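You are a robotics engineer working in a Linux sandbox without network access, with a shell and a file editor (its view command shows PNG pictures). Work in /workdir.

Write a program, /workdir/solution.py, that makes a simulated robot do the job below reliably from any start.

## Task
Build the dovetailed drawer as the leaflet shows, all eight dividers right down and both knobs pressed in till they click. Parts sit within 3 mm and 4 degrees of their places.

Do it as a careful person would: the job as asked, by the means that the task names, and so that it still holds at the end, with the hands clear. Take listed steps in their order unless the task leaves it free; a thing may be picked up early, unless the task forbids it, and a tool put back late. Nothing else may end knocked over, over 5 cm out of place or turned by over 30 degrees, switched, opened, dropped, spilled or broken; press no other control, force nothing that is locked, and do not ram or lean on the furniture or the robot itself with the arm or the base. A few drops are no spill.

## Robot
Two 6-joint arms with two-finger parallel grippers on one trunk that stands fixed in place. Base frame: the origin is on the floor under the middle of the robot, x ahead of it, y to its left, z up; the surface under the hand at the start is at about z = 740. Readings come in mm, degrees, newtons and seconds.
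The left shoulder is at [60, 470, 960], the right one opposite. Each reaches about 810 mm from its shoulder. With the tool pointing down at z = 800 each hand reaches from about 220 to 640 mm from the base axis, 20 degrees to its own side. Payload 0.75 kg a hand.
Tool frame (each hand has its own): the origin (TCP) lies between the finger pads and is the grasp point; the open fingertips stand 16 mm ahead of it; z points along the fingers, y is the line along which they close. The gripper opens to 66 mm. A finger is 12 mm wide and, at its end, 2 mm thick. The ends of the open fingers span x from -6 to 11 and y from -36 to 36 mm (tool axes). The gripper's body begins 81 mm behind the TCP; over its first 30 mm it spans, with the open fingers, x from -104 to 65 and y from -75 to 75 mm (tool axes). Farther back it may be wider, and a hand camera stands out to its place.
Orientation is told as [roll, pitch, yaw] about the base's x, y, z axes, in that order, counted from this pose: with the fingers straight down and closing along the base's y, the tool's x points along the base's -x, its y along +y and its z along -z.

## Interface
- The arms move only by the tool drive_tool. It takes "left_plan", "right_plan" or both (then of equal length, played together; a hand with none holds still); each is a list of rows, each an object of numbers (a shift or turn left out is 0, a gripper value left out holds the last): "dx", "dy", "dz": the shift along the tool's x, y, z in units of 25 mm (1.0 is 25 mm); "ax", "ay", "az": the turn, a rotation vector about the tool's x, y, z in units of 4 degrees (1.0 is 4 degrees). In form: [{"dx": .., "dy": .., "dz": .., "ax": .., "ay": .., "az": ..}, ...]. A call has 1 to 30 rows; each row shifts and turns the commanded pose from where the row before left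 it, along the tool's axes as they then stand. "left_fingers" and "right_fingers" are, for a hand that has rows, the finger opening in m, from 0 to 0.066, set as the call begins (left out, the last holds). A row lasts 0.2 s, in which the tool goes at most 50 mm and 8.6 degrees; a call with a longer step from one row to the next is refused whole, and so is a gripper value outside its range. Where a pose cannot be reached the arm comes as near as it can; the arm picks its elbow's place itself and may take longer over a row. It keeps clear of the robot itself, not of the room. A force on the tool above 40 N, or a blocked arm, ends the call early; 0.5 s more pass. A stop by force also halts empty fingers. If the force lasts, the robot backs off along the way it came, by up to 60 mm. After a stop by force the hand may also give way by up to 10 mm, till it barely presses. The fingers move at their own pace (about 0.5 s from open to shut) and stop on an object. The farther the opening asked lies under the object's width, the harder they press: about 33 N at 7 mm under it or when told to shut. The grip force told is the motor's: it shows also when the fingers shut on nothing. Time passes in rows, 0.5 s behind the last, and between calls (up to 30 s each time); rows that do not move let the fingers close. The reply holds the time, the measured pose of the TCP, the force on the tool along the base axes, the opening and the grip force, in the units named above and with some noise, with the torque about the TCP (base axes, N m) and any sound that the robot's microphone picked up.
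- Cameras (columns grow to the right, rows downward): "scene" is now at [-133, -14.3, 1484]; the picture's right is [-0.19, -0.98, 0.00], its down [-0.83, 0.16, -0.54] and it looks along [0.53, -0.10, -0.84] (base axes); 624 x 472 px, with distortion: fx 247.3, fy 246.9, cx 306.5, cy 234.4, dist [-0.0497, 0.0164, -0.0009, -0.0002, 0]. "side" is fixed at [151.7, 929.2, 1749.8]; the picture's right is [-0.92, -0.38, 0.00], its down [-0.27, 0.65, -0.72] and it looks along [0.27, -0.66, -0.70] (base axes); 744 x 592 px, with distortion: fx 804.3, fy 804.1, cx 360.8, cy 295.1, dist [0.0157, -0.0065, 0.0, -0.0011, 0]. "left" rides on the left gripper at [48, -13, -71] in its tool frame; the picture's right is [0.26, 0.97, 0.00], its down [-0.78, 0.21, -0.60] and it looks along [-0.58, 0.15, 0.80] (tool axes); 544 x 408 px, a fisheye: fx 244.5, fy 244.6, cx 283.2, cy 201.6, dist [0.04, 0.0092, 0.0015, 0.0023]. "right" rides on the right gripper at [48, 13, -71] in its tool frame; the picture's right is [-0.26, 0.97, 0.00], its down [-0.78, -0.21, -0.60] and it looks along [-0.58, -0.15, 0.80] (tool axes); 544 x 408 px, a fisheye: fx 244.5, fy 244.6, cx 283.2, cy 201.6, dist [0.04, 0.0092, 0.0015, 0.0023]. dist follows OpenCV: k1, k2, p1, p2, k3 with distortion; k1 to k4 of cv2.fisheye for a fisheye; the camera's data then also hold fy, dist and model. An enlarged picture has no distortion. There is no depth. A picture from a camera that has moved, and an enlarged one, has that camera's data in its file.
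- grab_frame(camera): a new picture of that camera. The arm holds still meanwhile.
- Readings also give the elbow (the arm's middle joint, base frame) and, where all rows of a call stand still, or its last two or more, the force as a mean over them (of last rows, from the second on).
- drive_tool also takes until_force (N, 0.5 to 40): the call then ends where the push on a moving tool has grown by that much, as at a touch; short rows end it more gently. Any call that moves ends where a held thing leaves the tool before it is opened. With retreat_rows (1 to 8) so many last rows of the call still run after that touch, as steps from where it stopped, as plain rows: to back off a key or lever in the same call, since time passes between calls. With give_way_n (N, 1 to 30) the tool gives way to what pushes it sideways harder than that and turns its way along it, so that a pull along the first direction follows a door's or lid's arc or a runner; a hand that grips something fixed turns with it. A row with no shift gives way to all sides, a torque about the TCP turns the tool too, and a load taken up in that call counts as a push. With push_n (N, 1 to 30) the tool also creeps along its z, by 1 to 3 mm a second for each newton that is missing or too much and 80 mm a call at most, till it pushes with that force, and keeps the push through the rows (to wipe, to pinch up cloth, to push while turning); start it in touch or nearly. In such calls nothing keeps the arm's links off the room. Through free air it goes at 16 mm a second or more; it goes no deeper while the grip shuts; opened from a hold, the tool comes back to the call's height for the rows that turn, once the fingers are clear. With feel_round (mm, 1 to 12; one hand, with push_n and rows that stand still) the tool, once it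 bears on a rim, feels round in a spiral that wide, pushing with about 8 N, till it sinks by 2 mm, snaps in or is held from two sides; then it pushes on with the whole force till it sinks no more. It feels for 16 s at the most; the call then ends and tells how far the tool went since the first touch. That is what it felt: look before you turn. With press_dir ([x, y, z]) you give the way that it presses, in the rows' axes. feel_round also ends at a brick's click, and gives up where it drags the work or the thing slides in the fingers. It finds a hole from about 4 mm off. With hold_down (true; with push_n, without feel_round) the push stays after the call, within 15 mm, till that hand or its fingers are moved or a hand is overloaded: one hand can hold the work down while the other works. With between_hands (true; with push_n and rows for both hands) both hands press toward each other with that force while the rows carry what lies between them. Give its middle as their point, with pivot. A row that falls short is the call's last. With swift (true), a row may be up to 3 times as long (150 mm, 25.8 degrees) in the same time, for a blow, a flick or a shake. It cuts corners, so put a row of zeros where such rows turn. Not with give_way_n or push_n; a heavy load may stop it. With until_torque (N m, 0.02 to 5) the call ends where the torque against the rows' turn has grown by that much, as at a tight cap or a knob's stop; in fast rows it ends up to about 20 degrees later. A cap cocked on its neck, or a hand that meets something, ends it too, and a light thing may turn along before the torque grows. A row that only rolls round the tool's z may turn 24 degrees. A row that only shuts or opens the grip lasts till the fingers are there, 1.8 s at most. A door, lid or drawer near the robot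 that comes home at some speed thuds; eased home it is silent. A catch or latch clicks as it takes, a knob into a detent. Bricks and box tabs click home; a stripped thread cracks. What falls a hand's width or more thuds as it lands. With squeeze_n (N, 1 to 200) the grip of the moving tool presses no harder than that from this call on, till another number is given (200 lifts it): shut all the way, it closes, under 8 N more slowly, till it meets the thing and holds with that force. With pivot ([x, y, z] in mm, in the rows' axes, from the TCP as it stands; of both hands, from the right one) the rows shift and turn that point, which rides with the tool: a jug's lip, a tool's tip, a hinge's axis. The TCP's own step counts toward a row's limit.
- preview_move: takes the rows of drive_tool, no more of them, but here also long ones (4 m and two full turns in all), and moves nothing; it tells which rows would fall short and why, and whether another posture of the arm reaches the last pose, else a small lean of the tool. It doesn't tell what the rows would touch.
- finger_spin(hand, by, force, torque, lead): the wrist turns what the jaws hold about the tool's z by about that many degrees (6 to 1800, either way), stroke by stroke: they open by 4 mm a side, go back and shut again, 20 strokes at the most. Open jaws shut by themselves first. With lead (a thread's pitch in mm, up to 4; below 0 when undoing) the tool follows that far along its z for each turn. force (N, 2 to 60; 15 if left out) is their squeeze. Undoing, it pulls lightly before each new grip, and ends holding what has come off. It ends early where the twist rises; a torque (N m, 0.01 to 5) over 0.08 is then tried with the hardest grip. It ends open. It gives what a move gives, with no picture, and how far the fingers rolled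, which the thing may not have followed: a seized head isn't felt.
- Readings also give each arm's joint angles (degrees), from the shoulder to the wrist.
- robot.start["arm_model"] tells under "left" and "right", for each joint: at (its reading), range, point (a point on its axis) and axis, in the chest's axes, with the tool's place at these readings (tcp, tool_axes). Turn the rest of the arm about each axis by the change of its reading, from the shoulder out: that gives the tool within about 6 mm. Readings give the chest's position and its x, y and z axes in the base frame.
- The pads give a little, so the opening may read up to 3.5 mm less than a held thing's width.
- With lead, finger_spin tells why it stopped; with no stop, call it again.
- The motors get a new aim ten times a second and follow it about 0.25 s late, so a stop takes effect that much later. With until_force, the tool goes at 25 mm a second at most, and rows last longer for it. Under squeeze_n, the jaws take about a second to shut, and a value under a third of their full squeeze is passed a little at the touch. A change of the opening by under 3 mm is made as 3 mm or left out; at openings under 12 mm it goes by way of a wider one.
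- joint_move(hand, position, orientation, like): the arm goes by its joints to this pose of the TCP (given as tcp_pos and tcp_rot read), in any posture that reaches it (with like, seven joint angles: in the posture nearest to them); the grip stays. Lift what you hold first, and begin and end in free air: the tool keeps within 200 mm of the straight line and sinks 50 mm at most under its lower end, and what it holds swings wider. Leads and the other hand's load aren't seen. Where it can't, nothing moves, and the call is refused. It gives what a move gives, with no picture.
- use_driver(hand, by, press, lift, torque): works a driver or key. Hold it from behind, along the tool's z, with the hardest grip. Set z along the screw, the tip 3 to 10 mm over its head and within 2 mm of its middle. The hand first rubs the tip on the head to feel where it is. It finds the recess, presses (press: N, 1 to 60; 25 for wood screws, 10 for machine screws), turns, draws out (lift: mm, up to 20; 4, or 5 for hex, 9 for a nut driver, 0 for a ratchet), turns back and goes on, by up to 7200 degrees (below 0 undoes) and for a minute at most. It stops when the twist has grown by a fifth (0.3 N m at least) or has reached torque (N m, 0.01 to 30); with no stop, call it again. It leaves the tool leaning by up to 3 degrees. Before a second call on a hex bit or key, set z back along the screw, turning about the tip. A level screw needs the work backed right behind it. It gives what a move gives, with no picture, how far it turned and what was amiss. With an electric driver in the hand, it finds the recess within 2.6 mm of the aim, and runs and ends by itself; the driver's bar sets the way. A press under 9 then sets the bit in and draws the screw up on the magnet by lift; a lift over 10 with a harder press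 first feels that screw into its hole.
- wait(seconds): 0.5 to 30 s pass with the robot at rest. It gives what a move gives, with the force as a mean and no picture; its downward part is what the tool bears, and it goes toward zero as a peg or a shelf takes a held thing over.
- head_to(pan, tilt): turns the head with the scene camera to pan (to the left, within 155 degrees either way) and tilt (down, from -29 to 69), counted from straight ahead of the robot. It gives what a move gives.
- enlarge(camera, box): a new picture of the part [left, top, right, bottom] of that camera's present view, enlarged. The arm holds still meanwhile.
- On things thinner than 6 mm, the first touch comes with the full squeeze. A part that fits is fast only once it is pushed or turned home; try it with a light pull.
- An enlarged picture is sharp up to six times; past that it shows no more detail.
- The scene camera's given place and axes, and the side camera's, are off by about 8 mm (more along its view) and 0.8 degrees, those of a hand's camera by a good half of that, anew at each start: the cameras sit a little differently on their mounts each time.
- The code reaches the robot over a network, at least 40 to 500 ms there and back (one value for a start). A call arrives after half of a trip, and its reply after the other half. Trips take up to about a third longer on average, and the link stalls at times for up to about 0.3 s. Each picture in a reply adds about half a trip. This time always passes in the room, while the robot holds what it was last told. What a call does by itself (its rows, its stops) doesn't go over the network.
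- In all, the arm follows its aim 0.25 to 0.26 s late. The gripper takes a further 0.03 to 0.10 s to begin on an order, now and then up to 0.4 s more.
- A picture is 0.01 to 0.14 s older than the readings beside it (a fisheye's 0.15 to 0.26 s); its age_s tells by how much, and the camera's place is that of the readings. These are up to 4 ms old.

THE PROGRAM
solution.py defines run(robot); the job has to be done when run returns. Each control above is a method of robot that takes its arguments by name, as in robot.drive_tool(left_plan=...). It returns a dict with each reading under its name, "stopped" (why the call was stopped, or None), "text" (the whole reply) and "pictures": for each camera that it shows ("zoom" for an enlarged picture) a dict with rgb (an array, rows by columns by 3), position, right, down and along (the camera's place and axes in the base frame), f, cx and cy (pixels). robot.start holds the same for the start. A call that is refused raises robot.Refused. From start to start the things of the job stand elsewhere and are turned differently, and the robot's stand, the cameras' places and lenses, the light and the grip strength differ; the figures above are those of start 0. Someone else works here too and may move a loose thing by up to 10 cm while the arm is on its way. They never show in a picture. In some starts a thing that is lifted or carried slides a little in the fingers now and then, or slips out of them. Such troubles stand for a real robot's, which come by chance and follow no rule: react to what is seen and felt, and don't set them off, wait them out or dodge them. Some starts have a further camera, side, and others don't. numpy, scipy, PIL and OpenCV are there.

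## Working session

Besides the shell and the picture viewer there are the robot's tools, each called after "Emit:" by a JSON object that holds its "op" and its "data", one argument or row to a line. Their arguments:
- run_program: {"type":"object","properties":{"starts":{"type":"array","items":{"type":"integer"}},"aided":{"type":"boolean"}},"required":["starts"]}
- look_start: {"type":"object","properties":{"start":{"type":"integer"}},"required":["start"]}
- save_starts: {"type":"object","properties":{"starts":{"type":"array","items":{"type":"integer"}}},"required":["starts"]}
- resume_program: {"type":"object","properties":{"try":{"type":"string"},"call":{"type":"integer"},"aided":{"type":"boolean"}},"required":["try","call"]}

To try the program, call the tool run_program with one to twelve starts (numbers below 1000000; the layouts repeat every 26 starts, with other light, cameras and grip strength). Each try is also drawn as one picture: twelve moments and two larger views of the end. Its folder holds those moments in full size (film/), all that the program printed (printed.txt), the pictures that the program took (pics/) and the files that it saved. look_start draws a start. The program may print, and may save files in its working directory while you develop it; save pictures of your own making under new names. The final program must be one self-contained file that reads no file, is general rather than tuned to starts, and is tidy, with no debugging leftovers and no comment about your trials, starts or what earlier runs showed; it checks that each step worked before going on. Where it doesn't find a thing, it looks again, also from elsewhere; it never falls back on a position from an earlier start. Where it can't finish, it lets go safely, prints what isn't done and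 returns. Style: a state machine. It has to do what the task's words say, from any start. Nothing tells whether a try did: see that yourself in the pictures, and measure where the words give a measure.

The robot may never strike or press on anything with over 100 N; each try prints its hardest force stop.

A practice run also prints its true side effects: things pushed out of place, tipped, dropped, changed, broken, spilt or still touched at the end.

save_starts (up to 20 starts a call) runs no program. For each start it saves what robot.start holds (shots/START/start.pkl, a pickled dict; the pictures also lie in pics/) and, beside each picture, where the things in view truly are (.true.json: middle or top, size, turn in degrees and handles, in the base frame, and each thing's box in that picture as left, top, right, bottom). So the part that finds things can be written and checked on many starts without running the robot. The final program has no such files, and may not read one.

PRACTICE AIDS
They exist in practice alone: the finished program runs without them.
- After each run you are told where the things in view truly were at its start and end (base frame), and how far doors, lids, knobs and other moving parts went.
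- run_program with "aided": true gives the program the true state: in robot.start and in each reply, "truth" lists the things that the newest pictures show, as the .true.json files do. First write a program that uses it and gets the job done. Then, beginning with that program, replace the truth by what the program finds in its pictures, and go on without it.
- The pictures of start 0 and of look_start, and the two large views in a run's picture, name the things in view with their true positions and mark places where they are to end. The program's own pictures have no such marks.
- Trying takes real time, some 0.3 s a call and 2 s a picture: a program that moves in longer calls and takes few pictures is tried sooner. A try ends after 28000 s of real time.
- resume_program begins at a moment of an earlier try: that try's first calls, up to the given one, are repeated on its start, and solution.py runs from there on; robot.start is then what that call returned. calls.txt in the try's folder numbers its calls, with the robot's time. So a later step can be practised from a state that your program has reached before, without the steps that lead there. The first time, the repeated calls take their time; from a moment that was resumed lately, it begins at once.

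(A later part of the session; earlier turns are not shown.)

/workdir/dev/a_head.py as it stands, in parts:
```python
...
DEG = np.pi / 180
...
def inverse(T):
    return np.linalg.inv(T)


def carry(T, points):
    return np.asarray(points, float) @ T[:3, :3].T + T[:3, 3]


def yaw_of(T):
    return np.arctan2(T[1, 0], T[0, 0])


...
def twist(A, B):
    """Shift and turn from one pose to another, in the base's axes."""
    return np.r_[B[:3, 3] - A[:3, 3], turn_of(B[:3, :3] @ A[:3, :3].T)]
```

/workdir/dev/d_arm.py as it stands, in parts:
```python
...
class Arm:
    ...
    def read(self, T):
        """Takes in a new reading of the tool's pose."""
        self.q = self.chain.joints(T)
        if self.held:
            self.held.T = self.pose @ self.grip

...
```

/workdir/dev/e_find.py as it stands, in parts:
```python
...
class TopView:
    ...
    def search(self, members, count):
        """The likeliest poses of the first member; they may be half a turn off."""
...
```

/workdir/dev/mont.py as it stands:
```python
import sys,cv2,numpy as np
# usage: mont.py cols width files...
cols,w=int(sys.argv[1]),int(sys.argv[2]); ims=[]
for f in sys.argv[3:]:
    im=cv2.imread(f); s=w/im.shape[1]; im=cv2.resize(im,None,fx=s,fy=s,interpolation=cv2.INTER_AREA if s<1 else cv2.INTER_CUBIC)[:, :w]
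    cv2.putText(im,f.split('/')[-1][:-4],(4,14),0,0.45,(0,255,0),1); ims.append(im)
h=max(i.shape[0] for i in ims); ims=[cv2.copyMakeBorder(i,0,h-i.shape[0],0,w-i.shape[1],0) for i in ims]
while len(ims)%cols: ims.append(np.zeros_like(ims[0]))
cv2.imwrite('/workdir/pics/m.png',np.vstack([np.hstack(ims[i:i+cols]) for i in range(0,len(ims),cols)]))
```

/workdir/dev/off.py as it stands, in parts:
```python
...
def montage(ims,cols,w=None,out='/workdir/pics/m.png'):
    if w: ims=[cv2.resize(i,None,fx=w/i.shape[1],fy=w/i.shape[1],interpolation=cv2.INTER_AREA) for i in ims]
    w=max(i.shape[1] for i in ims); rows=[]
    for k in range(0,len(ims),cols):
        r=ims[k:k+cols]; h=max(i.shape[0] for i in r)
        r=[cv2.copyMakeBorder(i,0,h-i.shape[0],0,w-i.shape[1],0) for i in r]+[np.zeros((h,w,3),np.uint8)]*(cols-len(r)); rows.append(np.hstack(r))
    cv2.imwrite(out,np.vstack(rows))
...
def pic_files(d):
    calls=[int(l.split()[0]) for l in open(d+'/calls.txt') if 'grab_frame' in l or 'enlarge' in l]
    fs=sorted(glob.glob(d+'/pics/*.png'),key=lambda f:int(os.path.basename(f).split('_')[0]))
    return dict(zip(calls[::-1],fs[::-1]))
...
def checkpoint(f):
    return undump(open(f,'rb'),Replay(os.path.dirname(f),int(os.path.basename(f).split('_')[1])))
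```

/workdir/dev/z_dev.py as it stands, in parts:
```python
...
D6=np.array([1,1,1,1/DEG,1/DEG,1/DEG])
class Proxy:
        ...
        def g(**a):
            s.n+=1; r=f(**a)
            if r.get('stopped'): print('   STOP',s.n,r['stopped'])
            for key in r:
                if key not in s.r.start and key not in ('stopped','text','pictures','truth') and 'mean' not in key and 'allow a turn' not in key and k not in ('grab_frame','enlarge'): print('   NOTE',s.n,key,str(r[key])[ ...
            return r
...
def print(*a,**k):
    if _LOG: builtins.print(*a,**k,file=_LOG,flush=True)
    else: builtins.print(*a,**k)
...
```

```bash
cd /workdir; ls runs/034_start10/*survey* runs/034_start6/*survey* runs/034_start11/*survey*; grep -n -B12 -A12 "missed it" runs/034_start11/log.txt | cut -c1-170 | head -70; cat > /tmp/a.py <<'E'
exec(open('/workdir/dev/off.py').read())
import re
for d in ('034_start10','034_start6','034_start11'):
    d='/workdir/runs/'+d
    cks=sorted(glob.glob(d+'/ck_*'))
    i=[k for k,f in enumerate(cks) if 'survey' in f][1]
    A=checkpoint(cks[i]).__self__; B=checkpoint(cks[i+1]).__self__
    print(d,cks[i][-20:],cks[i+1][-20:])
    for a,b in zip(A.bench.bodies,B.bench.bodies):
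        if any(g[0] is a for g in A.bench.groups): print('  ',a.kind,a.T[:3,3],'%.1f'%(yaw_of(a.T)/DEG),'->',twist(a.T,b.T)*D6)
E
python /tmp/a.py
```

```text
runs/034_start10/ck_0002_survey.pkl
runs/034_start10/ck_0039_survey.pkl
runs/034_start10/ck_0052_survey.pkl
runs/034_start10/ck_0064_survey.pkl
runs/034_start10/ck_0076_survey.pkl
runs/034_start10/ck_0088_survey.pkl
runs/034_start10/ck_0100_survey.pkl
runs/034_start10/ck_0167_survey.pkl
runs/034_start11/ck_0002_survey.pkl
runs/034_start11/ck_0189_survey.pkl
runs/034_start11/ck_0201_survey.pkl
runs/034_start11/ck_0213_survey.pkl
runs/034_start11/ck_0225_survey.pkl
runs/034_start11/ck_0237_survey.pkl
runs/034_start11/ck_0249_survey.pkl
runs/034_start11/ck_0261_survey.pkl
runs/034_start6/ck_0002_survey.pkl
runs/034_start6/ck_0247_survey.pkl
runs/034_start6/ck_0257_survey.pkl
runs/034_start6/ck_0267_survey.pkl
runs/034_start6/ck_0277_survey.pkl
runs/034_start6/ck_0287_survey.pkl
runs/034_start6/ck_0297_survey.pkl
runs/034_start6/ck_0307_survey.pkl
169-[176] check the face t=342 real=302
170-  look 176 corr [-0.2  0.4  0.6 -0.1  0.0  0.1] sup 0.68 0.85 part 0.76/530  3s
171-checked the face [ 0.3 -0.0  0.0 -0.0 -0.0  0.1] [-0.1  0.1] slack 0.4 -> None
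172-[178] choose knob 1 t=342 real=304
173-[178] reach knob 1 t=342 real=305
174-  grasp right tilt 20 at -19 open 46/46 cost 1.8
175-  move 179 r 18 miss [ 1.1  0.9  0.7  0.2 -0.3  0.1] F [-16.0  -7.0   1.0] w 45.6 
176-  look 180 corr [-0.2  0.3  0.6  0.2 -0.1 -0.1] sup 0.62 0.77 part 0.47/83  2s
177-[182] take knob 1 t=349 real=309
178-  move 183 r 5 miss [ 0.4 -0.7  0.7 -0.1 -0.1 -0.2] F [ 2.0  1.0  5.0] w 45.6 
179-  look 183 corr [-0.2 -0.0 -0.0  0.1 -0.0 -0.0] sup 0.57 part 0.51/88  1s
180-  move 185 r 4 miss [-1.6 -0.4 -1.8 -0.1  0.5  0.0] F [-4.0 -0.0  4.0] w 45.6 
181:knob 1: the fingers have missed it
182-[186] recover knob 1 t=356 real=314
183-  move 188 r 11 miss [ 2.3  0.8  2.0  0.2 -0.5  0.3] F [ 4.0  2.0 -5.0] w 40.5 
184-[189] survey knob 1 t=362 real=316
185-  move 191 r 43 miss [ 0.2  0.8  1.7 -0.1 -0.2 -0.0] F [ 2.0  0.0 -4.0] w 40.5 
186-[194] choose knob 1 t=372 real=332
187-[194] reach knob 1 t=372 real=333
188-  grasp right tilt 20 at -19 open 46/46 cost 1.8
189-  move 196 r 42 miss [-0.6  0.8  1.4  0.2  0.1 -0.3] F [-15.0  -7.0   1.0] w 46.3 
190-  look 197 FAILED the knob is not where it should be
191-knob 1: the knob is not where it should be
192-[199] recover knob 1 t=392 real=341
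193-  move 200 r 1 miss [ 0.6 -0.1 -0.0  0.1  0.0 -0.3] F [-15.0  -7.0  -0.0] w 46.3 
/workdir/runs/034_start10 0/ck_0039_survey.pkl 0/ck_0044_choose.pkl
   short_holder [ 427.82 -395.26  740.00] -7.0 -> [-0.11 -0.60  0.00  0.00  0.00  0.02]
   long_holder [ 418.67  218.59  740.00] 169.3 -> [ 0.71  1.44 -0.00  0.00  0.00  0.08]
   bottom [386.45 -22.03 740.00] 4.4 -> [ 1.13  0.70  0.00  0.00  0.00  0.13]
   back [ 393.53  428.90  740.00] 165.7 -> [-0.00  0.01  0.00  0.00  0.00 -0.00]
   face [ 558.04 -556.03  740.00] 174.8 -> [-0.09 -0.05 -0.00  0.00  0.00 -0.00]
   side [ 603.50 -286.69  740.00] 1.6 -> [-0.64 -0.06  0.00  0.00  0.00 -0.02]
   side [ 504.53   93.27  792.30] 172.0 -> [  49.13 -360.01    0.00   -0.12    0.08 -171.16]
   tray [ 704.17 -409.88  740.00] -35.8 -> [-0.08 -0.11  0.00  0.00  0.00 -0.01]
/workdir/runs/034_start6 6/ck_0247_survey.pkl 6/ck_0251_choose.pkl
   short_holder [ 488.20 -233.14  740.00] -3.2 -> [   0.38   -0.11    0.00   -0.00   -0.00 -179.95]
   long_holder [ 478.59  386.81  740.00] -5.6 -> [ 0.06  0.08  0.00  0.00  0.00 -0.01]
   bottom [ 383.91   20.65  740.00] 7.0 -> [ 0.06  0.03  0.00  0.00  0.00  0.02]
   tray [ 734.15 -227.53  740.00] 39.1 -> [ 2.48 -1.80  0.00  0.00  0.00 -0.10]
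/workdir/runs/034_start11 1/ck_0189_survey.pkl 1/ck_0194_choose.pkl
   short_holder [ 460.80 -231.32  740.00] -4.5 -> [ 0.08 -0.16  0.00  0.00  0.00  0.07]
   long_holder [ 604.81  368.96  740.00] 1.6 -> [  0.66  -0.42   0.00   0.00   0.00 179.75]
   bottom [ 390.49   29.85  740.00] 0.5 -> [ 0.01 -0.16  0.00  0.00  0.00 -0.02]
   tray [ 662.02 -224.91  740.00] -10.1 -> [ 0.33  0.15  0.00  0.00  0.00  0.02]
```

```bash
cd /workdir; cat > /tmp/a.py <<'E'
exec(open('/workdir/dev/off.py').read())
ims=[]
for d,ns in (('034_start11',(181,182,184,198,199)),('034_start6',(240,241,242,243,244,255,256))):
    d='/workdir/runs/'+d
    pf=pic_files(d)
    for n in ns:
        if n in pf:
            print(n,pf[n]); ims.append(cv2.imread(pf[n]))
montage(ims,4,480)
E
python /tmp/a.py; grep -n -B8 -A8 "missed it" runs/034_start6/log.txt | cut -c1-170 | head -30
```

```text
181 /workdir/runs/034_start11/pics/213_right.png
182 /workdir/runs/034_start11/pics/214_zoom.png
184 /workdir/runs/034_start11/pics/216_right.png
198 /workdir/runs/034_start11/pics/232_right.png
199 /workdir/runs/034_start11/pics/233_zoom.png
240 /workdir/runs/034_start6/pics/280_zoom.png
242 /workdir/runs/034_start6/pics/282_right.png
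255 /workdir/runs/034_start6/pics/296_zoom.png
219-[235] reach knob 2 t=557 real=444
220-  grasp right tilt 50 at -19 open 46/42 cost 8.8
221-  move 237 r 34 miss [ 0.4 -1.2 -0.5 -0.3  0.1  0.2] F [-15.0  -3.0   4.0] w 45.9 
222-  look 238 corr [ 0.1 -0.1  0.2 -0.0 -0.2 -0.0] sup 0.54 0.77 part 0.47/157  2s
223-[240] take knob 2 t=570 real=450
224-  move 241 r 5 miss [-0.2  0.5 -1.9 -0.2 -0.1  0.3] F [-14.0  -2.0   6.0] w 45.9 
225-  look 241 corr [ 0.1 -0.1 -0.3 -0.0  0.2 -0.0] sup 0.66 part 0.64/89  1s
226-  move 243 r 4 miss [-0.5  0.4  1.0 -0.0  0.4 -0.0] F [-14.0  -2.0   6.0] w 45.9 
227:knob 2: the fingers have missed it
228-[244] recover knob 2 t=579 real=455
229-  move 246 r 11 miss [-0.7 -0.7  0.1  0.1 -0.0 -0.0] F [16.0  3.0 -7.0] w 40.2 
230-[247] survey knob 2 t=586 real=457
231-  move 248 r 28 miss [ 0.6  0.3  0.9  0.1 -0.2 -0.0] F [-7.0  3.0 -5.0] w 40.2 
232-[251] choose knob 2 t=592 real=471
233-[251] reach knob 2 t=592 real=471
234-  grasp right tilt 45 at -19 open 46/46 cost 11.2
235-  move 252 r 29 miss [-0.2  0.0 -0.8 -0.1  0.2  0.0] F [-16.0  -4.0   3.0] w 46.2 
```

View /workdir/pics/m.png

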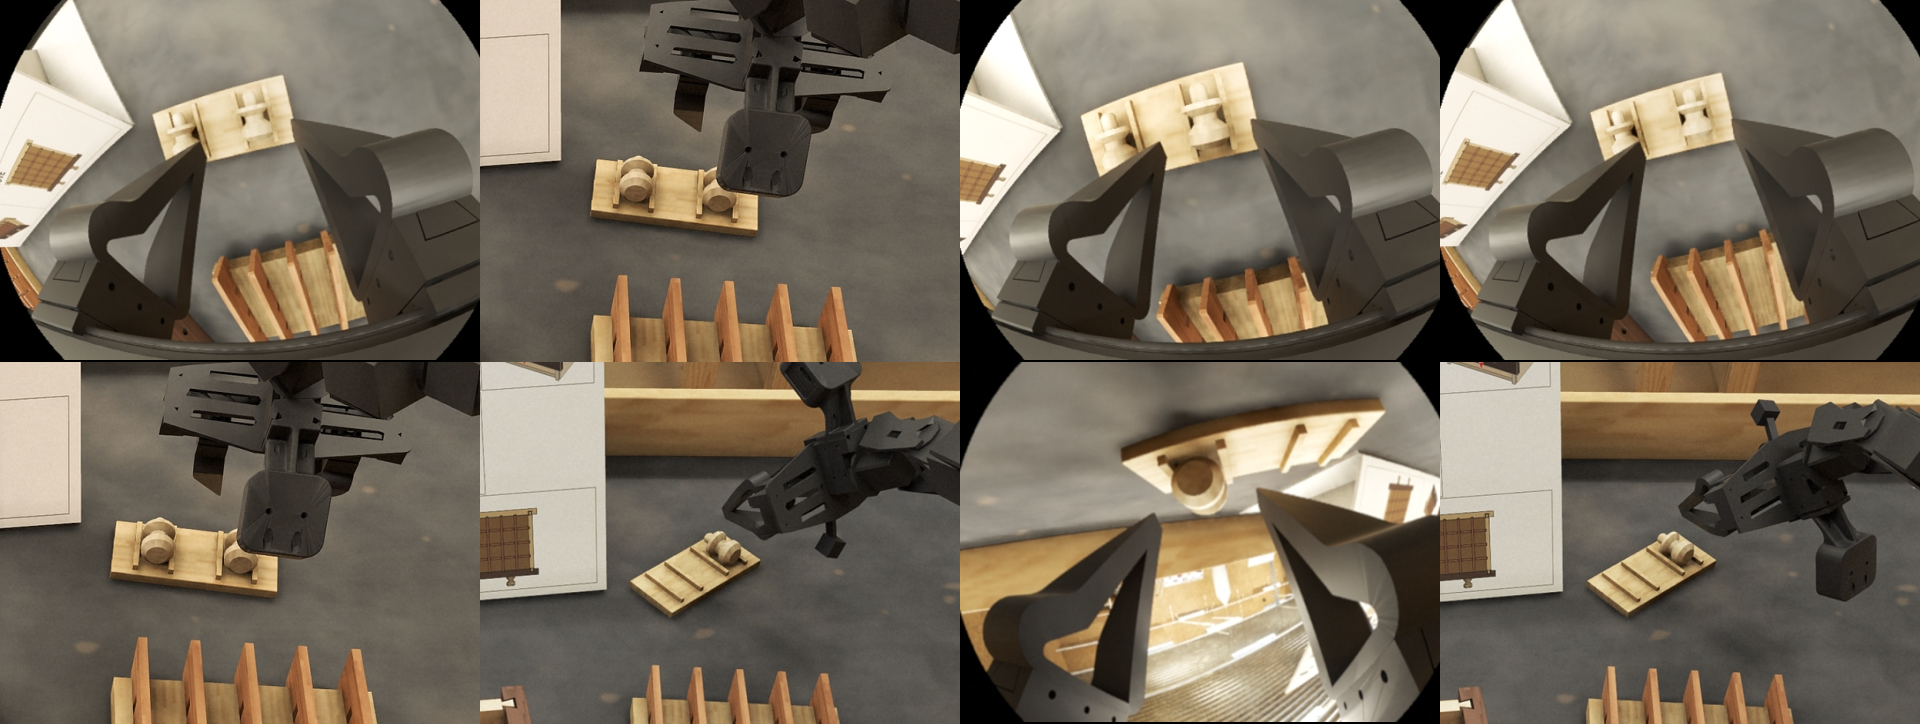

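```bash
cd /workdir; grep -n "checked the .* side" runs/034_start3/log.txt | head; awk '/reach the back/{f=1} f{print} /checked the back/{exit}' runs/034_start3/log.txt | cut -c1-190 | head -64
```

```text
55:checked the far side [-0.2 -8.1  0.0  0.0  0.0 -0.2] [ 0.0  0.0]  -> push_wall
67:checked the far side [-0.0  0.5  0.0  0.0  0.0  0.0] [ 0.0  0.0]  -> None
94:checked the near side [ 0.7 -8.0  0.0  0.0  0.0  0.2] [ 0.0  0.0]  -> push_wall
109:checked the near side [ 0.8  2.3  0.0  0.0  0.0  0.7] [ 0.0  0.0]  -> None
[127] reach the back t=272 real=228
  grasp left tilt 0 at -20 open 38/38 cost 0.4
  move 128 r 26 miss [ 0.4  0.1  0.1 -0.3 -0.4  0.2] F [-7.0  4.0 -5.0] w 66.1 
  move 129 l 19 miss [ 1.4  0.7  0.7  0.1  0.1  0.1] F [-11.0   0.0   1.0] w 38.3 
  look 130 corr [-0.3  0.3 -0.1  0.0 -0.2 -0.1] sup 0.76 0.82 part 0.84/1041  2s
[132] take the back t=287 real=237
  move 133 l 2 miss [ 3.8 -0.0  4.7  0.1 -0.8  0.2] F [ 0.0 -2.0  4.0] w 38.3 
  look 133 corr [ 0.3 -0.1 -0.7 -0.1 -0.1 -0.0] sup 0.75 part 0.78/369  1s
  move 135 l 6 miss [-3.0  0.3 -3.0 -0.1  0.8  0.0] F [-1.0  0.0  4.0] w 38.3 
  move 137 l 9 miss [-1.8  0.5 -4.7 -0.0  0.4 -0.2] F [ 1.0  0.0 -8.0] w 15.7  off [-195.0 -439.6   76.2    0.6   -0.9  -50.4]
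  look 137 corr [ 0.3 -0.1 -0.0 -0.0  0.0  0.0] sup 0.80 part 0.80/286 grip [-2.2 -0.0 -2.3 -0.3 -0.4  0.1]  off [-197.1 -437.7   78.3    0.5   -0.3  -50.5] 2s
[138] bring the back t=297 real=246
  move 139 l 24 miss [-0.4  0.5 -3.1 -0.1  0.4 -0.2] F [-10.0  11.0  -3.0] w 15.7  off [  0.7 -10.5  77.0   0.1  -0.4  -0.2]
  look 139 corr [ 0.4 -0.6 -0.1 -0.1 -0.0  0.0] sup 0.79 0.77 part 0.83/581 grip [-0.2  0.1  0.2  0.0 -0.0  0.0]  off [ 0.3 -9.9 76.7  0.3 -0.3 -0.3] 3s
[141] start_board the back t=303 real=253
  move 142 l 3 miss [-0.1 -0.2 -0.8 -0.1 -0.0 -0.2] F [-4.0  6.0  0.0] w 15.7  off [ 0.1 -4.8 65.2  0.1  0.0 -0.2]
  look 142 corr [ 0.2 -0.1  0.1 -0.0 -0.0 -0.0] sup 0.79 0.77 part 0.83/581 grip [ 0.0  0.0  0.0  0.1 -0.0  0.0]  off [ 0.1 -4.7 65.2  0.2  0.1 -0.2] 2s
  move 145 l 7 miss [-0.7  0.8 -2.5  0.1  0.1 -0.2] F [-7.0  9.0  1.0] w 15.7  off [ 0.8 -1.5 56.0 -0.1 -0.1 -0.2]
  move 146 l 8 miss [-0.2 -0.4 -0.8 -0.1 -0.2  0.4] F [-5.0  6.0  0.0] w 15.7  off [-0.0  0.0 57.7  0.1  0.2  0.4]
  move 147 l 9 miss [ 1.9  0.0  8.8 -0.5 -0.4 -0.0] F [ 1.0 -1.0 17.0] w 15.7  off [-2.2  0.0 54.7  0.5  0.4 -0.0]
  look 147 corr [ 0.4 -0.1 -0.0 -0.0  0.0 -0.0] sup 0.80 0.70 part 0.84/579 grip [-0.1  0.0 -0.1  0.0  0.3 -0.1]  off [ 0.6 -0.2 54.9  0.6  0.0 -0.0] 3s
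the back: it stands on the tails
[149] recover the back t=315 real=265
  move 150 l 4 miss [-0.7 -0.1 -2.9  0.4  0.1 -0.0] F [ 1.0 -2.0 -9.0] w 15.7  off [ 1.4 -0.3 77.3  0.2 -0.1 -0.0]
[151] bring the back t=319 real=268
  move 152 l 5 miss [-0.8  0.7 -2.0  0.1  0.2 -0.1] F [ 10.0 -13.0  -4.0] w 15.7  off [  1.0 -10.8  78.1  -0.1  -0.2  -0.1]
  look 152 corr [ 0.6  0.4 -0.3 -0.1  0.0  0.0] sup 0.79 0.76 part 0.82/581 grip [ 0.0  0.0  0.1  0.1  0.1  0.0]  off [ -2.3 -11.1  77.7   0.0  -0.3  -0.1] 2s
[154] start_board the back t=321 real=271
  move 155 l 3 miss [-0.3  1.3 -1.5  0.2  0.1 -0.2] F [ 1.0  0.0  2.0] w 15.7  off [ 0.5 -6.5 64.6 -0.2 -0.1 -0.2]
  look 155 corr [ 0.4 -0.2 -0.2  0.0 -0.0  0.0] sup 0.78 0.78 part 0.83/580 grip [ 0.0 -0.0 -0.0  0.0 -0.1 -0.0]  off [ 0.1 -6.3 64.4 -0.2 -0.0 -0.1] 2s
  move 158 l 7 miss [ 0.6  0.3 -0.5  0.3 -0.0 -0.1] F [-8.0 11.0  0.0] w 15.7  off [-0.6 -1.2 58.0 -0.3 -0.0 -0.1]
  move 159 l 8 miss [ 1.1  0.3  0.4 -0.3 -0.2  0.3] F [-5.0  6.0  2.0] w 15.7  off [-1.2 -0.6 58.9  0.3  0.2  0.3]
  move 160 l 8 miss [-0.7  1.1 -0.8  0.1  0.1 -0.1] F [-7.0 10.0  1.0] w 15.7  off [ 0.8 -1.8 57.8 -0.1 -0.1 -0.1]
  move 161 l 8 miss [-0.2 -0.0  0.8 -0.1 -0.2 -0.1] F [-6.0  7.0  1.0] w 15.7  off [ 0.1 -0.5 59.2  0.1  0.2 -0.1]
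  move 162 l 9 miss [-0.9  0.2  1.6 -0.2 -0.1 -0.0] F [ 1.0 -2.0  5.0] w 15.7  off [ 0.8 -0.2 47.5  0.2  0.2 -0.0]
  look 162 corr [ 0.3  0.1  0.0 -0.0 -0.1  0.0] sup 0.77 0.78 part 0.83/586 grip [ 0.8  0.0 -0.3  0.1 -4.1 -0.1]  off [-1.0 -0.5 46.6  0.3  4.3 -0.0] 3s
the back: it stands on the tails
[164] recover the back t=338 real=286
  move 165 l 5 miss [-1.4 -0.5 -1.9  0.2  0.2  0.0] F [ 1.0  1.0 -8.0] w 15.7  off [ 0.6 -0.1 88.7  0.2  4.0  0.0]
[166] bring the back t=342 real=289
  move 167 l 5 miss [-0.4 -0.3 -1.0  0.0 -0.1  0.0] F [-10.0   9.0  -1.0] w 15.7  off [ 0.3 -9.7 78.9 -0.0  0.1  0.0]
  look 167 corr [ 0.7 -0.0 -0.3 -0.0  0.0  0.0] sup 0.78 0.88 part 0.83/599 grip [ 0.1  0.0  0.1  0.1 -0.2 -0.0]  off [ 1.0 -9.6 78.5  0.1  0.2  0.1] 2s
[169] start_board the back t=344 real=292
  move 170 l 3 miss [ 0.4  0.1 -1.1  0.1  0.0 -0.0] F [-9.0 11.0 -0.0] w 15.7  off [-0.3 -5.2 64.9 -0.1 -0.1 -0.0]
  look 170 corr [ 0.5  0.1  0.1  0.1  0.0  0.0] sup 0.80 0.88 part 0.83/602 grip [-0.0 -0.0 -0.0  0.1 -0.0  0.0]  off [-0.8 -5.3 65.0 -0.1 -0.1  0.0] 2s
  move 173 l 7 miss [ 0.4  0.9  0.2  0.1  0.0 -0.0] F [-9.0 11.0 -0.0] w 15.7  off [-0.3 -1.6 58.7 -0.1 -0.0 -0.0]
  move 174 l 8 miss [-0.4  0.1  0.1 -0.0  0.1 -0.0] F [-8.0 10.0 -0.0] w 15.7  off [ 0.5 -0.7 58.6  0.0 -0.1 -0.0]
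  move 175 l 9 miss [ 0.2  0.0  3.6 -0.3 -0.2  0.1] F [ 1.0  0.0  9.0] w 15.7  off [-0.4 -0.0 49.5  0.3  0.2  0.1]
  look 175 corr [ 0.5  0.1  0.3  0.0 -0.0 -0.0] sup 0.79 0.78 part 0.84/602 grip [ 0.6 -0.0 -0.2 -0.1 -3.0 -0.0]  off [ 0.7 -0.6 49.0  0.1  3.2 -0.0] 3s
the back: it stands on the tails
[177] recover the back t=356 real=304
  move 178 l 5 miss [ 0.1  0.7 -2.1 -0.1 -0.2  0.2] F [ 0.0 -1.0 -9.0] w 15.7  off [ 0.5 -1.1 85.7  0.2  3.5  0.2]
[179] survey the back t=360 real=306
  move 180 l 23 miss [-0.6  0.0 -0.4  0.1  0.1 -0.4] F [-4.0 -3.0 -4.0] w 15.7  off [  76.1 -483.1  253.9   -1.4    7.2   22.5]
[183] bring the back t=366 real=330
  move 184 l 23 miss [ 1.2  0.8 -0.6 -0.1 -0.3  0.5] F [-10.0  13.0  -2.0] w 15.7  off [ -1.3 -10.7  79.3   0.1   0.3   0.5]
  look 184 corr [ 0.5  0.1  0.1 -0.0 -0.0 -0.0] sup 0.80 0.87 part 0.83/613 grip [ 0.0 -0.0 -0.0  0.0  0.1  0.0]  off [ -0.9 -10.7  79.4   0.1   0.2   0.4] 3s
[186] start_board the back t=382 real=341
  move 187 l 3 miss [ 0.2  1.1 -1.0  0.2  0.2  0.2] F [-9.0 10.0 -1.0] w 15.7  off [ 0.0 -6.2 65.1 -0.2 -0.2  0.2]
  look 187 corr [ 0.4  0.2  0.0  0.0 -0.0  0.0] sup 0.81 0.88 part 0.84/614 grip [ 0.0 -0.0 -0.0  0.0  0.0 -0.0]  off [-0.4 -6.4 65.2 -0.2 -0.2  0.2] 2s
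  move 190 l 7 miss [ 0.4 -0.0  0.6  0.2  0.0  0.2] F [-8.0  9.0  0.0] w 15.7  off [-0.4 -0.6 59.1 -0.2 -0.0  0.2]
  move 191 l 9 miss [-0.4  0.1  3.1  0.1  0.1 -0.1] F [-3.0  3.0  6.0] w 15.7  off [ 0.5 -0.4 49.2 -0.1 -0.1 -0.1]
  look 191 corr [ 0.5  0.4  0.1 -0.0 -0.0  0.1] sup 0.81 0.80 part 0.85/619 grip [ 0.6  0.0 -0.3  0.1 -3.7 -0.1]  off [ 0.4 -0.7 48.3  0.0  3.6  0.0] 3s
the back: it stands on the tails
```

```bash
cd /workdir; sed -n 94,110p runs/034_start3/log.txt | cut -c1-170; cat > /tmp/a.py <<'E'
exec(open('/workdir/dev/off.py').read())
d='/workdir/runs/034_start3'
for f in sorted(glob.glob(d+'/ck_*')):
    n=int(os.path.basename(f).split('_')[1])
    if 100<n<260 and any(k in f for k in('check','start_board','recover','lower')):
        b=checkpoint(f).__self__.bench
        if len(b.built)<3: continue
        B=inverse(b.bottom.T); s=[B@x.T for x in b.built[1:3]]
        ends=[carry(T,[(-80,0,0),(80,0,0)]) for T in s]
        print(os.path.basename(f)[3:-4].ljust(20),'far',ends[0][:,0]-121,'near',ends[1][::-1,0]+121,'y',s[0][1,3].round(1),s[1][1,3].round(1),'spacing(face,back)',ends[0][:,0]-ends[1][::-1,0]-242)
E
python /tmp/a.py; python dev/mont.py 1 1100 runs/034_start3/L_0142.jpg runs/034_start3/L_0162.jpg
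```

```text
checked the near side [ 0.7 -8.0  0.0  0.0  0.0  0.2] [ 0.0  0.0]  -> push_wall
[110] push_wall the near side t=233 real=203
  move 111 l 27 miss [ 1.7  0.8  0.5  0.2 -0.2 -0.3] F [-6.0 -2.0 -4.0] w 34.4 
  move 112 r 26 miss [-0.2 -0.3  0.8  0.0 -0.1  0.2] F [-14.0 -10.0   1.0] w 66.1 
  look 113 corr [ 0.2 -0.0  0.2  0.0  0.1 -0.1] sup 0.87 0.86 part 0.84/590  2s
  move 116 r 7 miss [ 0.3 -1.0 -0.2 -0.0  0.1  0.1] F [ 1.0 -0.0  2.0] w 66.1 
  move 117 r 3 miss [ 1.2  0.6  1.5  0.1 -0.3  0.2] F [-11.0  -8.0   4.0] w 66.1 
  move 118 r 15 miss [ 3.1 -1.4 -0.3  0.2 -0.5 -0.1] F [16.0 11.0 -6.0] w 66.1 
  move 119 r 5 miss [-0.0 -0.0 -1.6 -0.1 -0.4  0.0] F [-15.0 -10.0   4.0] w 66.1 
  move 120 r 8 miss [-0.1 -0.6 -2.4 -0.1 -0.0  0.0] F [-2.0 -0.0 -6.0] w 66.1 
[120] revisit the near side t=261 real=218
  move 122 r 40 miss [ 0.9 -0.1 -1.1 -0.2  0.2 -0.1] F [ 7.0 14.0 -3.0] w 66.1 
  look 123 corr [ 0.4 -0.9  2.1 -0.3  0.7  0.1] sup 0.82 0.77 part 0.81/645  2s
[125] check the near side t=272 real=225
  look 125 corr [-0.0 -0.1  0.8  0.1  0.1  0.0] sup 0.83 0.78 part 0.83/666  3s
checked the near side [ 0.8  2.3  0.0  0.0  0.0  0.7] [ 0.0  0.0]  -> None
[127] choose the back t=272 real=228
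0108_check           far [-0.25 -0.36] near [-8.30 -8.11] y 0.1 -1.0 spacing(face,back) [ 8.05  7.75]
0125_check           far [-1.35 -1.25] near [ 1.29 -0.39] y -0.3 -0.7 spacing(face,back) [-2.64 -0.85]
0141_start_board     far [-1.38 -1.30] near [ 3.25  0.94] y -0.1 -1.1 spacing(face,back) [-4.63 -2.24]
0149_recover         far [-1.52 -1.08] near [ 3.59  1.06] y 0.1 -1.3 spacing(face,back) [-5.10 -2.14]
0154_start_board     far [-1.11 -0.61] near [ 3.01  0.28] y -0.0 -1.4 spacing(face,back) [-4.12 -0.89]
0164_recover         far [-0.62  0.02] near [ 2.29  0.00] y 0.1 -2.3 spacing(face,back) [-2.92  0.02]
0169_start_board     far [ 1.34  1.55] near [ 0.60 -1.53] y -0.1 -2.2 spacing(face,back) [ 0.73  3.08]
0177_recover         far [ 0.46  0.70] near [ 1.77 -0.75] y -0.1 -2.5 spacing(face,back) [-1.31  1.45]
0186_start_board     far [ 1.91  1.80] near [ 0.17 -1.89] y 0.0 -2.6 spacing(face,back) [ 1.74  3.69]
0193_recover         far [ 1.21  1.04] near [ 1.13 -0.50] y 0.0 -2.5 spacing(face,back) [ 0.08  1.54]
0198_start_board     far [ 1.92  1.64] near [-0.03 -1.51] y 0.0 -2.5 spacing(face,back) [ 1.94  3.15]
0208_recover         far [ 1.34  1.13] near [ 0.75 -0.61] y -0.1 -2.4 spacing(face,back) [ 0.59  1.74]
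0213_start_board     far [ 1.78  1.55] near [-0.38 -1.54] y -0.0 -2.3 spacing(face,back) [ 2.16  3.09]
0222_recover         far [ 1.00  0.92] near [ 0.74 -0.45] y -0.1 -2.2 spacing(face,back) [ 0.26  1.36]
0231_start_board     far [ 1.83  1.65] near [-0.30 -1.58] y -0.1 -2.0 spacing(face,back) [ 2.13  3.23]
0240_recover         far [ 0.99  0.97] near [ 0.67 -0.52] y -0.1 -1.9 spacing(face,back) [ 0.32  1.49]
0245_start_board     far [ 1.55  1.46] near [-0.31 -1.54] y -0.2 -1.8 spacing(face,back) [ 1.85  3.00]
0253_lower_board     far [ 0.34  0.30] near [ 0.93 -0.39] y -0.1 -1.6 spacing(face,back) [-0.59  0.69]
```

View /workdir/pics/m.png

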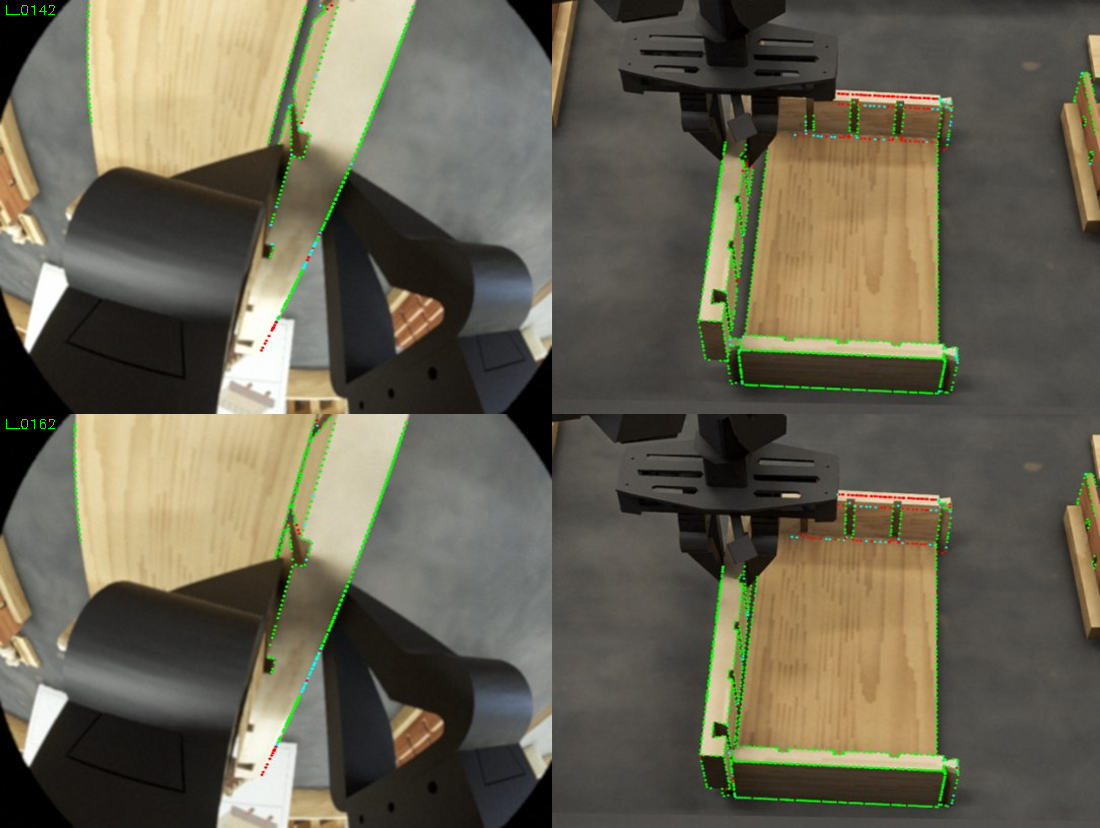

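```bash
cd /workdir; python dev/mont.py 1 1300 runs/034_start3/L_0113.jpg runs/034_start3/L_0123.jpg runs/034_start3/L_0125.jpg
```

```text
(no output)
```

View /workdir/pics/m.png

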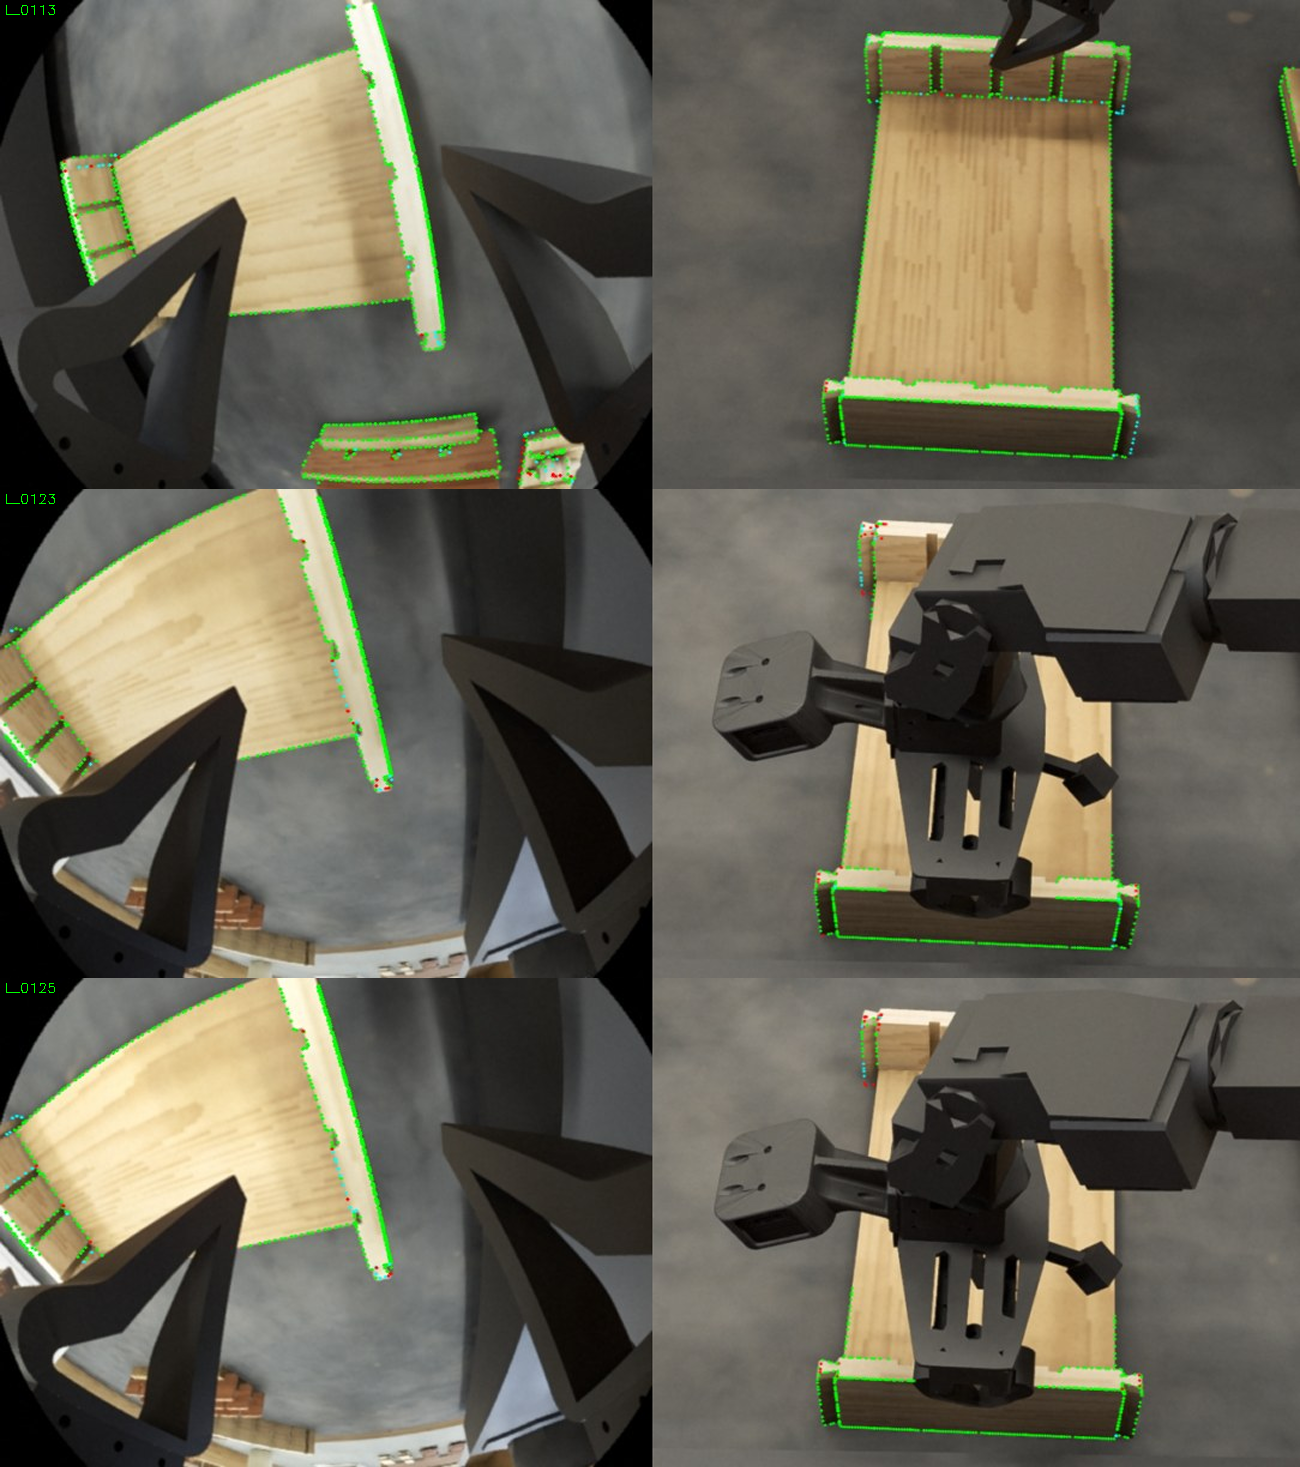

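```bash
cd /workdir
cat > /tmp/a.py <<'E'
import re,glob,numpy as np,collections
np.set_printoptions(precision=1,suppress=True,linewidth=200)
for d in sorted(glob.glob('/workdir/runs/034_start*')):
    st=''
    for l in open(d+'/log.txt'):
        m=re.match(r'\[(\d+)\] (\w+) (.*) t=',l)
        if m: st=m.group(2)+' '+m.group(3)
        m=re.search(r'look (\d+).*grip \[(.*?)\]',l)
        if m:
            g=np.array(m.group(2).split(),float)
            if abs(g[:3]).max()>3 or abs(g[3:]).max()>2.5: print(d[-8:],m.group(1),st,g)
S=collections.defaultdict(list)
for d in sorted(glob.glob('/workdir/runs/034_start*')):
    for l in open(d+'/groups.txt'):
        n,gs=eval(l)
        for k,s,p in gs:
            if p>60: S[k].append(s)
for k,v in S.items(): print(k,len(v),np.percentile(v,[0,1,5,25,50]).round(2).tolist())
E
python /tmp/a.py | cut -c1-120 | tail -60; head -c 900 shots/3/pics/000_scene.true.json
```

```text
_start11 75 bring the near side [-0.9  0.1  2.8  0.4  4.1  0. ]
4_start3 162 start_board the back [ 0.8  0.  -0.3  0.1 -4.1 -0.1]
4_start3 175 start_board the back [ 0.6 -0.  -0.2 -0.1 -3.  -0. ]
4_start3 191 start_board the back [ 0.6  0.  -0.3  0.1 -3.7 -0.1]
4_start3 206 start_board the back [ 0.7 -0.  -0.2 -0.1 -3.6 -0. ]
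4_start3 220 start_board the back [ 0.6  0.  -0.1 -0.1 -3.4 -0. ]
4_start3 238 start_board the back [ 0.7  0.  -0.2 -0.  -3.4 -0. ]
4_start3 251 start_board the back [ 0.6 -0.  -0.2 -0.1 -3.  -0. ]
4_start3 313 take knob 1 [ 2.6 -0.1 -4.6 -0.   0.6 -0.3]
4_start3 416 start_divider long divider 1 [-0.9 -0.  -0.2  0.   3.9  0. ]
4_start5 162 bring the back [-0.7 -0.1  4.5 -0.2  4.   0.1]
4_start5 337 start_divider long divider 1 [-1.2 -0.1 -0.  -0.2  6.2  0.3]
4_start5 381 bring long divider 2 [-0.2  0.   4.2  0.  -3.8 -0.1]
4_start5 549 start_divider short divider 3 [ 1.4 -0.  -0.1  0.1 -6.8  0. ]
4_start6 208 bring knob 1 [ 1.8 -0.   0.2  0.  -3.7  0. ]
4_start7 227 take knob 2 [ 1.1 -0.1 -4.  -0.   0.1 -0.2]
4_start7 286 start_divider long divider 1 [-1.4 -0.   0.1 -0.2  8.2  0.3]
4_start8 84 take the near side [ 1.5  0.1 -4.  -0.5  1.   0.3]
4_start8 244 take knob 2 [-2.9 -0.1 -3.1 -0.   0.3 -0.2]
4_start9 211 take knob 1 [ 7.1 -0.1  2.7  0.   0.8  0. ]
4_start9 255 take knob 2 [ 3.7 -0.2  0.1  0.  -0.5  0. ]
4_start9 356 start_divider long divider 2 [-1.5  0.   1.4 -0.1  2.7 -0.1]
4_start9 367 bring long divider 2 [-0.8 -0.1 -1.5  0.1  7.2  0.2]
4_start9 458 start_divider short divider 1 [  1.7  -0.2  -0.2   0.1 -12.9   0.5]
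4_start9 511 bring short divider 1 [-1.8  0.1 -0.1  0.   8.3 -0.2]
long_holder 217 [0.44, 0.51, 0.59, 0.69, 0.74]
bottom 730 [0.56, 0.58, 0.68, 0.74, 0.77]
side 115 [0.36, 0.37, 0.47, 0.68, 0.75]
short_holder 503 [0.48, 0.59, 0.67, 0.75, 0.79]
tray 146 [0.33, 0.37, 0.5, 0.58, 0.65]
face 16 [0.35, 0.36, 0.39, 0.66, 0.68]
back 22 [0.55, 0.58, 0.71, 0.78, 0.83]
{"time_s": 0.0, "things": [{"name": "oak drawer bottom", "centre": [451.0, 14.0, 745.0], "size": [240.0, 150.0, 11.0], "yaw": 51.0, "tilt": 0, "foot_top_z": [740.0, 751.0], "box": [280, 230, 363, 296]}, {"name": "dovetailed side", "centre": [591.0, 219.0, 768.0], "size": [12.0, 168.0, 56.0], "yaw": -86.0, "tilt": 0, "foot_top_z": [740.0, 796.0], "box": [263, 209, 273, 245]}, {"name": "dovetailed side", "centre": [472.0, -167.0, 768.0], "size": [12.0, 168.0, 56.0], "yaw": 93.0, "tilt": 0, "foot_top_z": [740.0, 796.0], "box": [370, 232, 382, 282]}, {"name": "ash back board", "centre": [581.0, 496.0, 768.0], "size": [280.0, 16.0, 56.0], "yaw": 127.0, "tilt": 0, "foot_top_z": [740.0, 796.0], "box": [153, 204, 217, 239]}, {"name": "walnut face board", "centre": [500.0, -448.0, 768.0], "size": [280.0, 56.0, 18.0], "yaw": -174.0, "tilt": 90, "foot_top_z": [740.0, 796.0], "box": [439, 221, 483, 
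```

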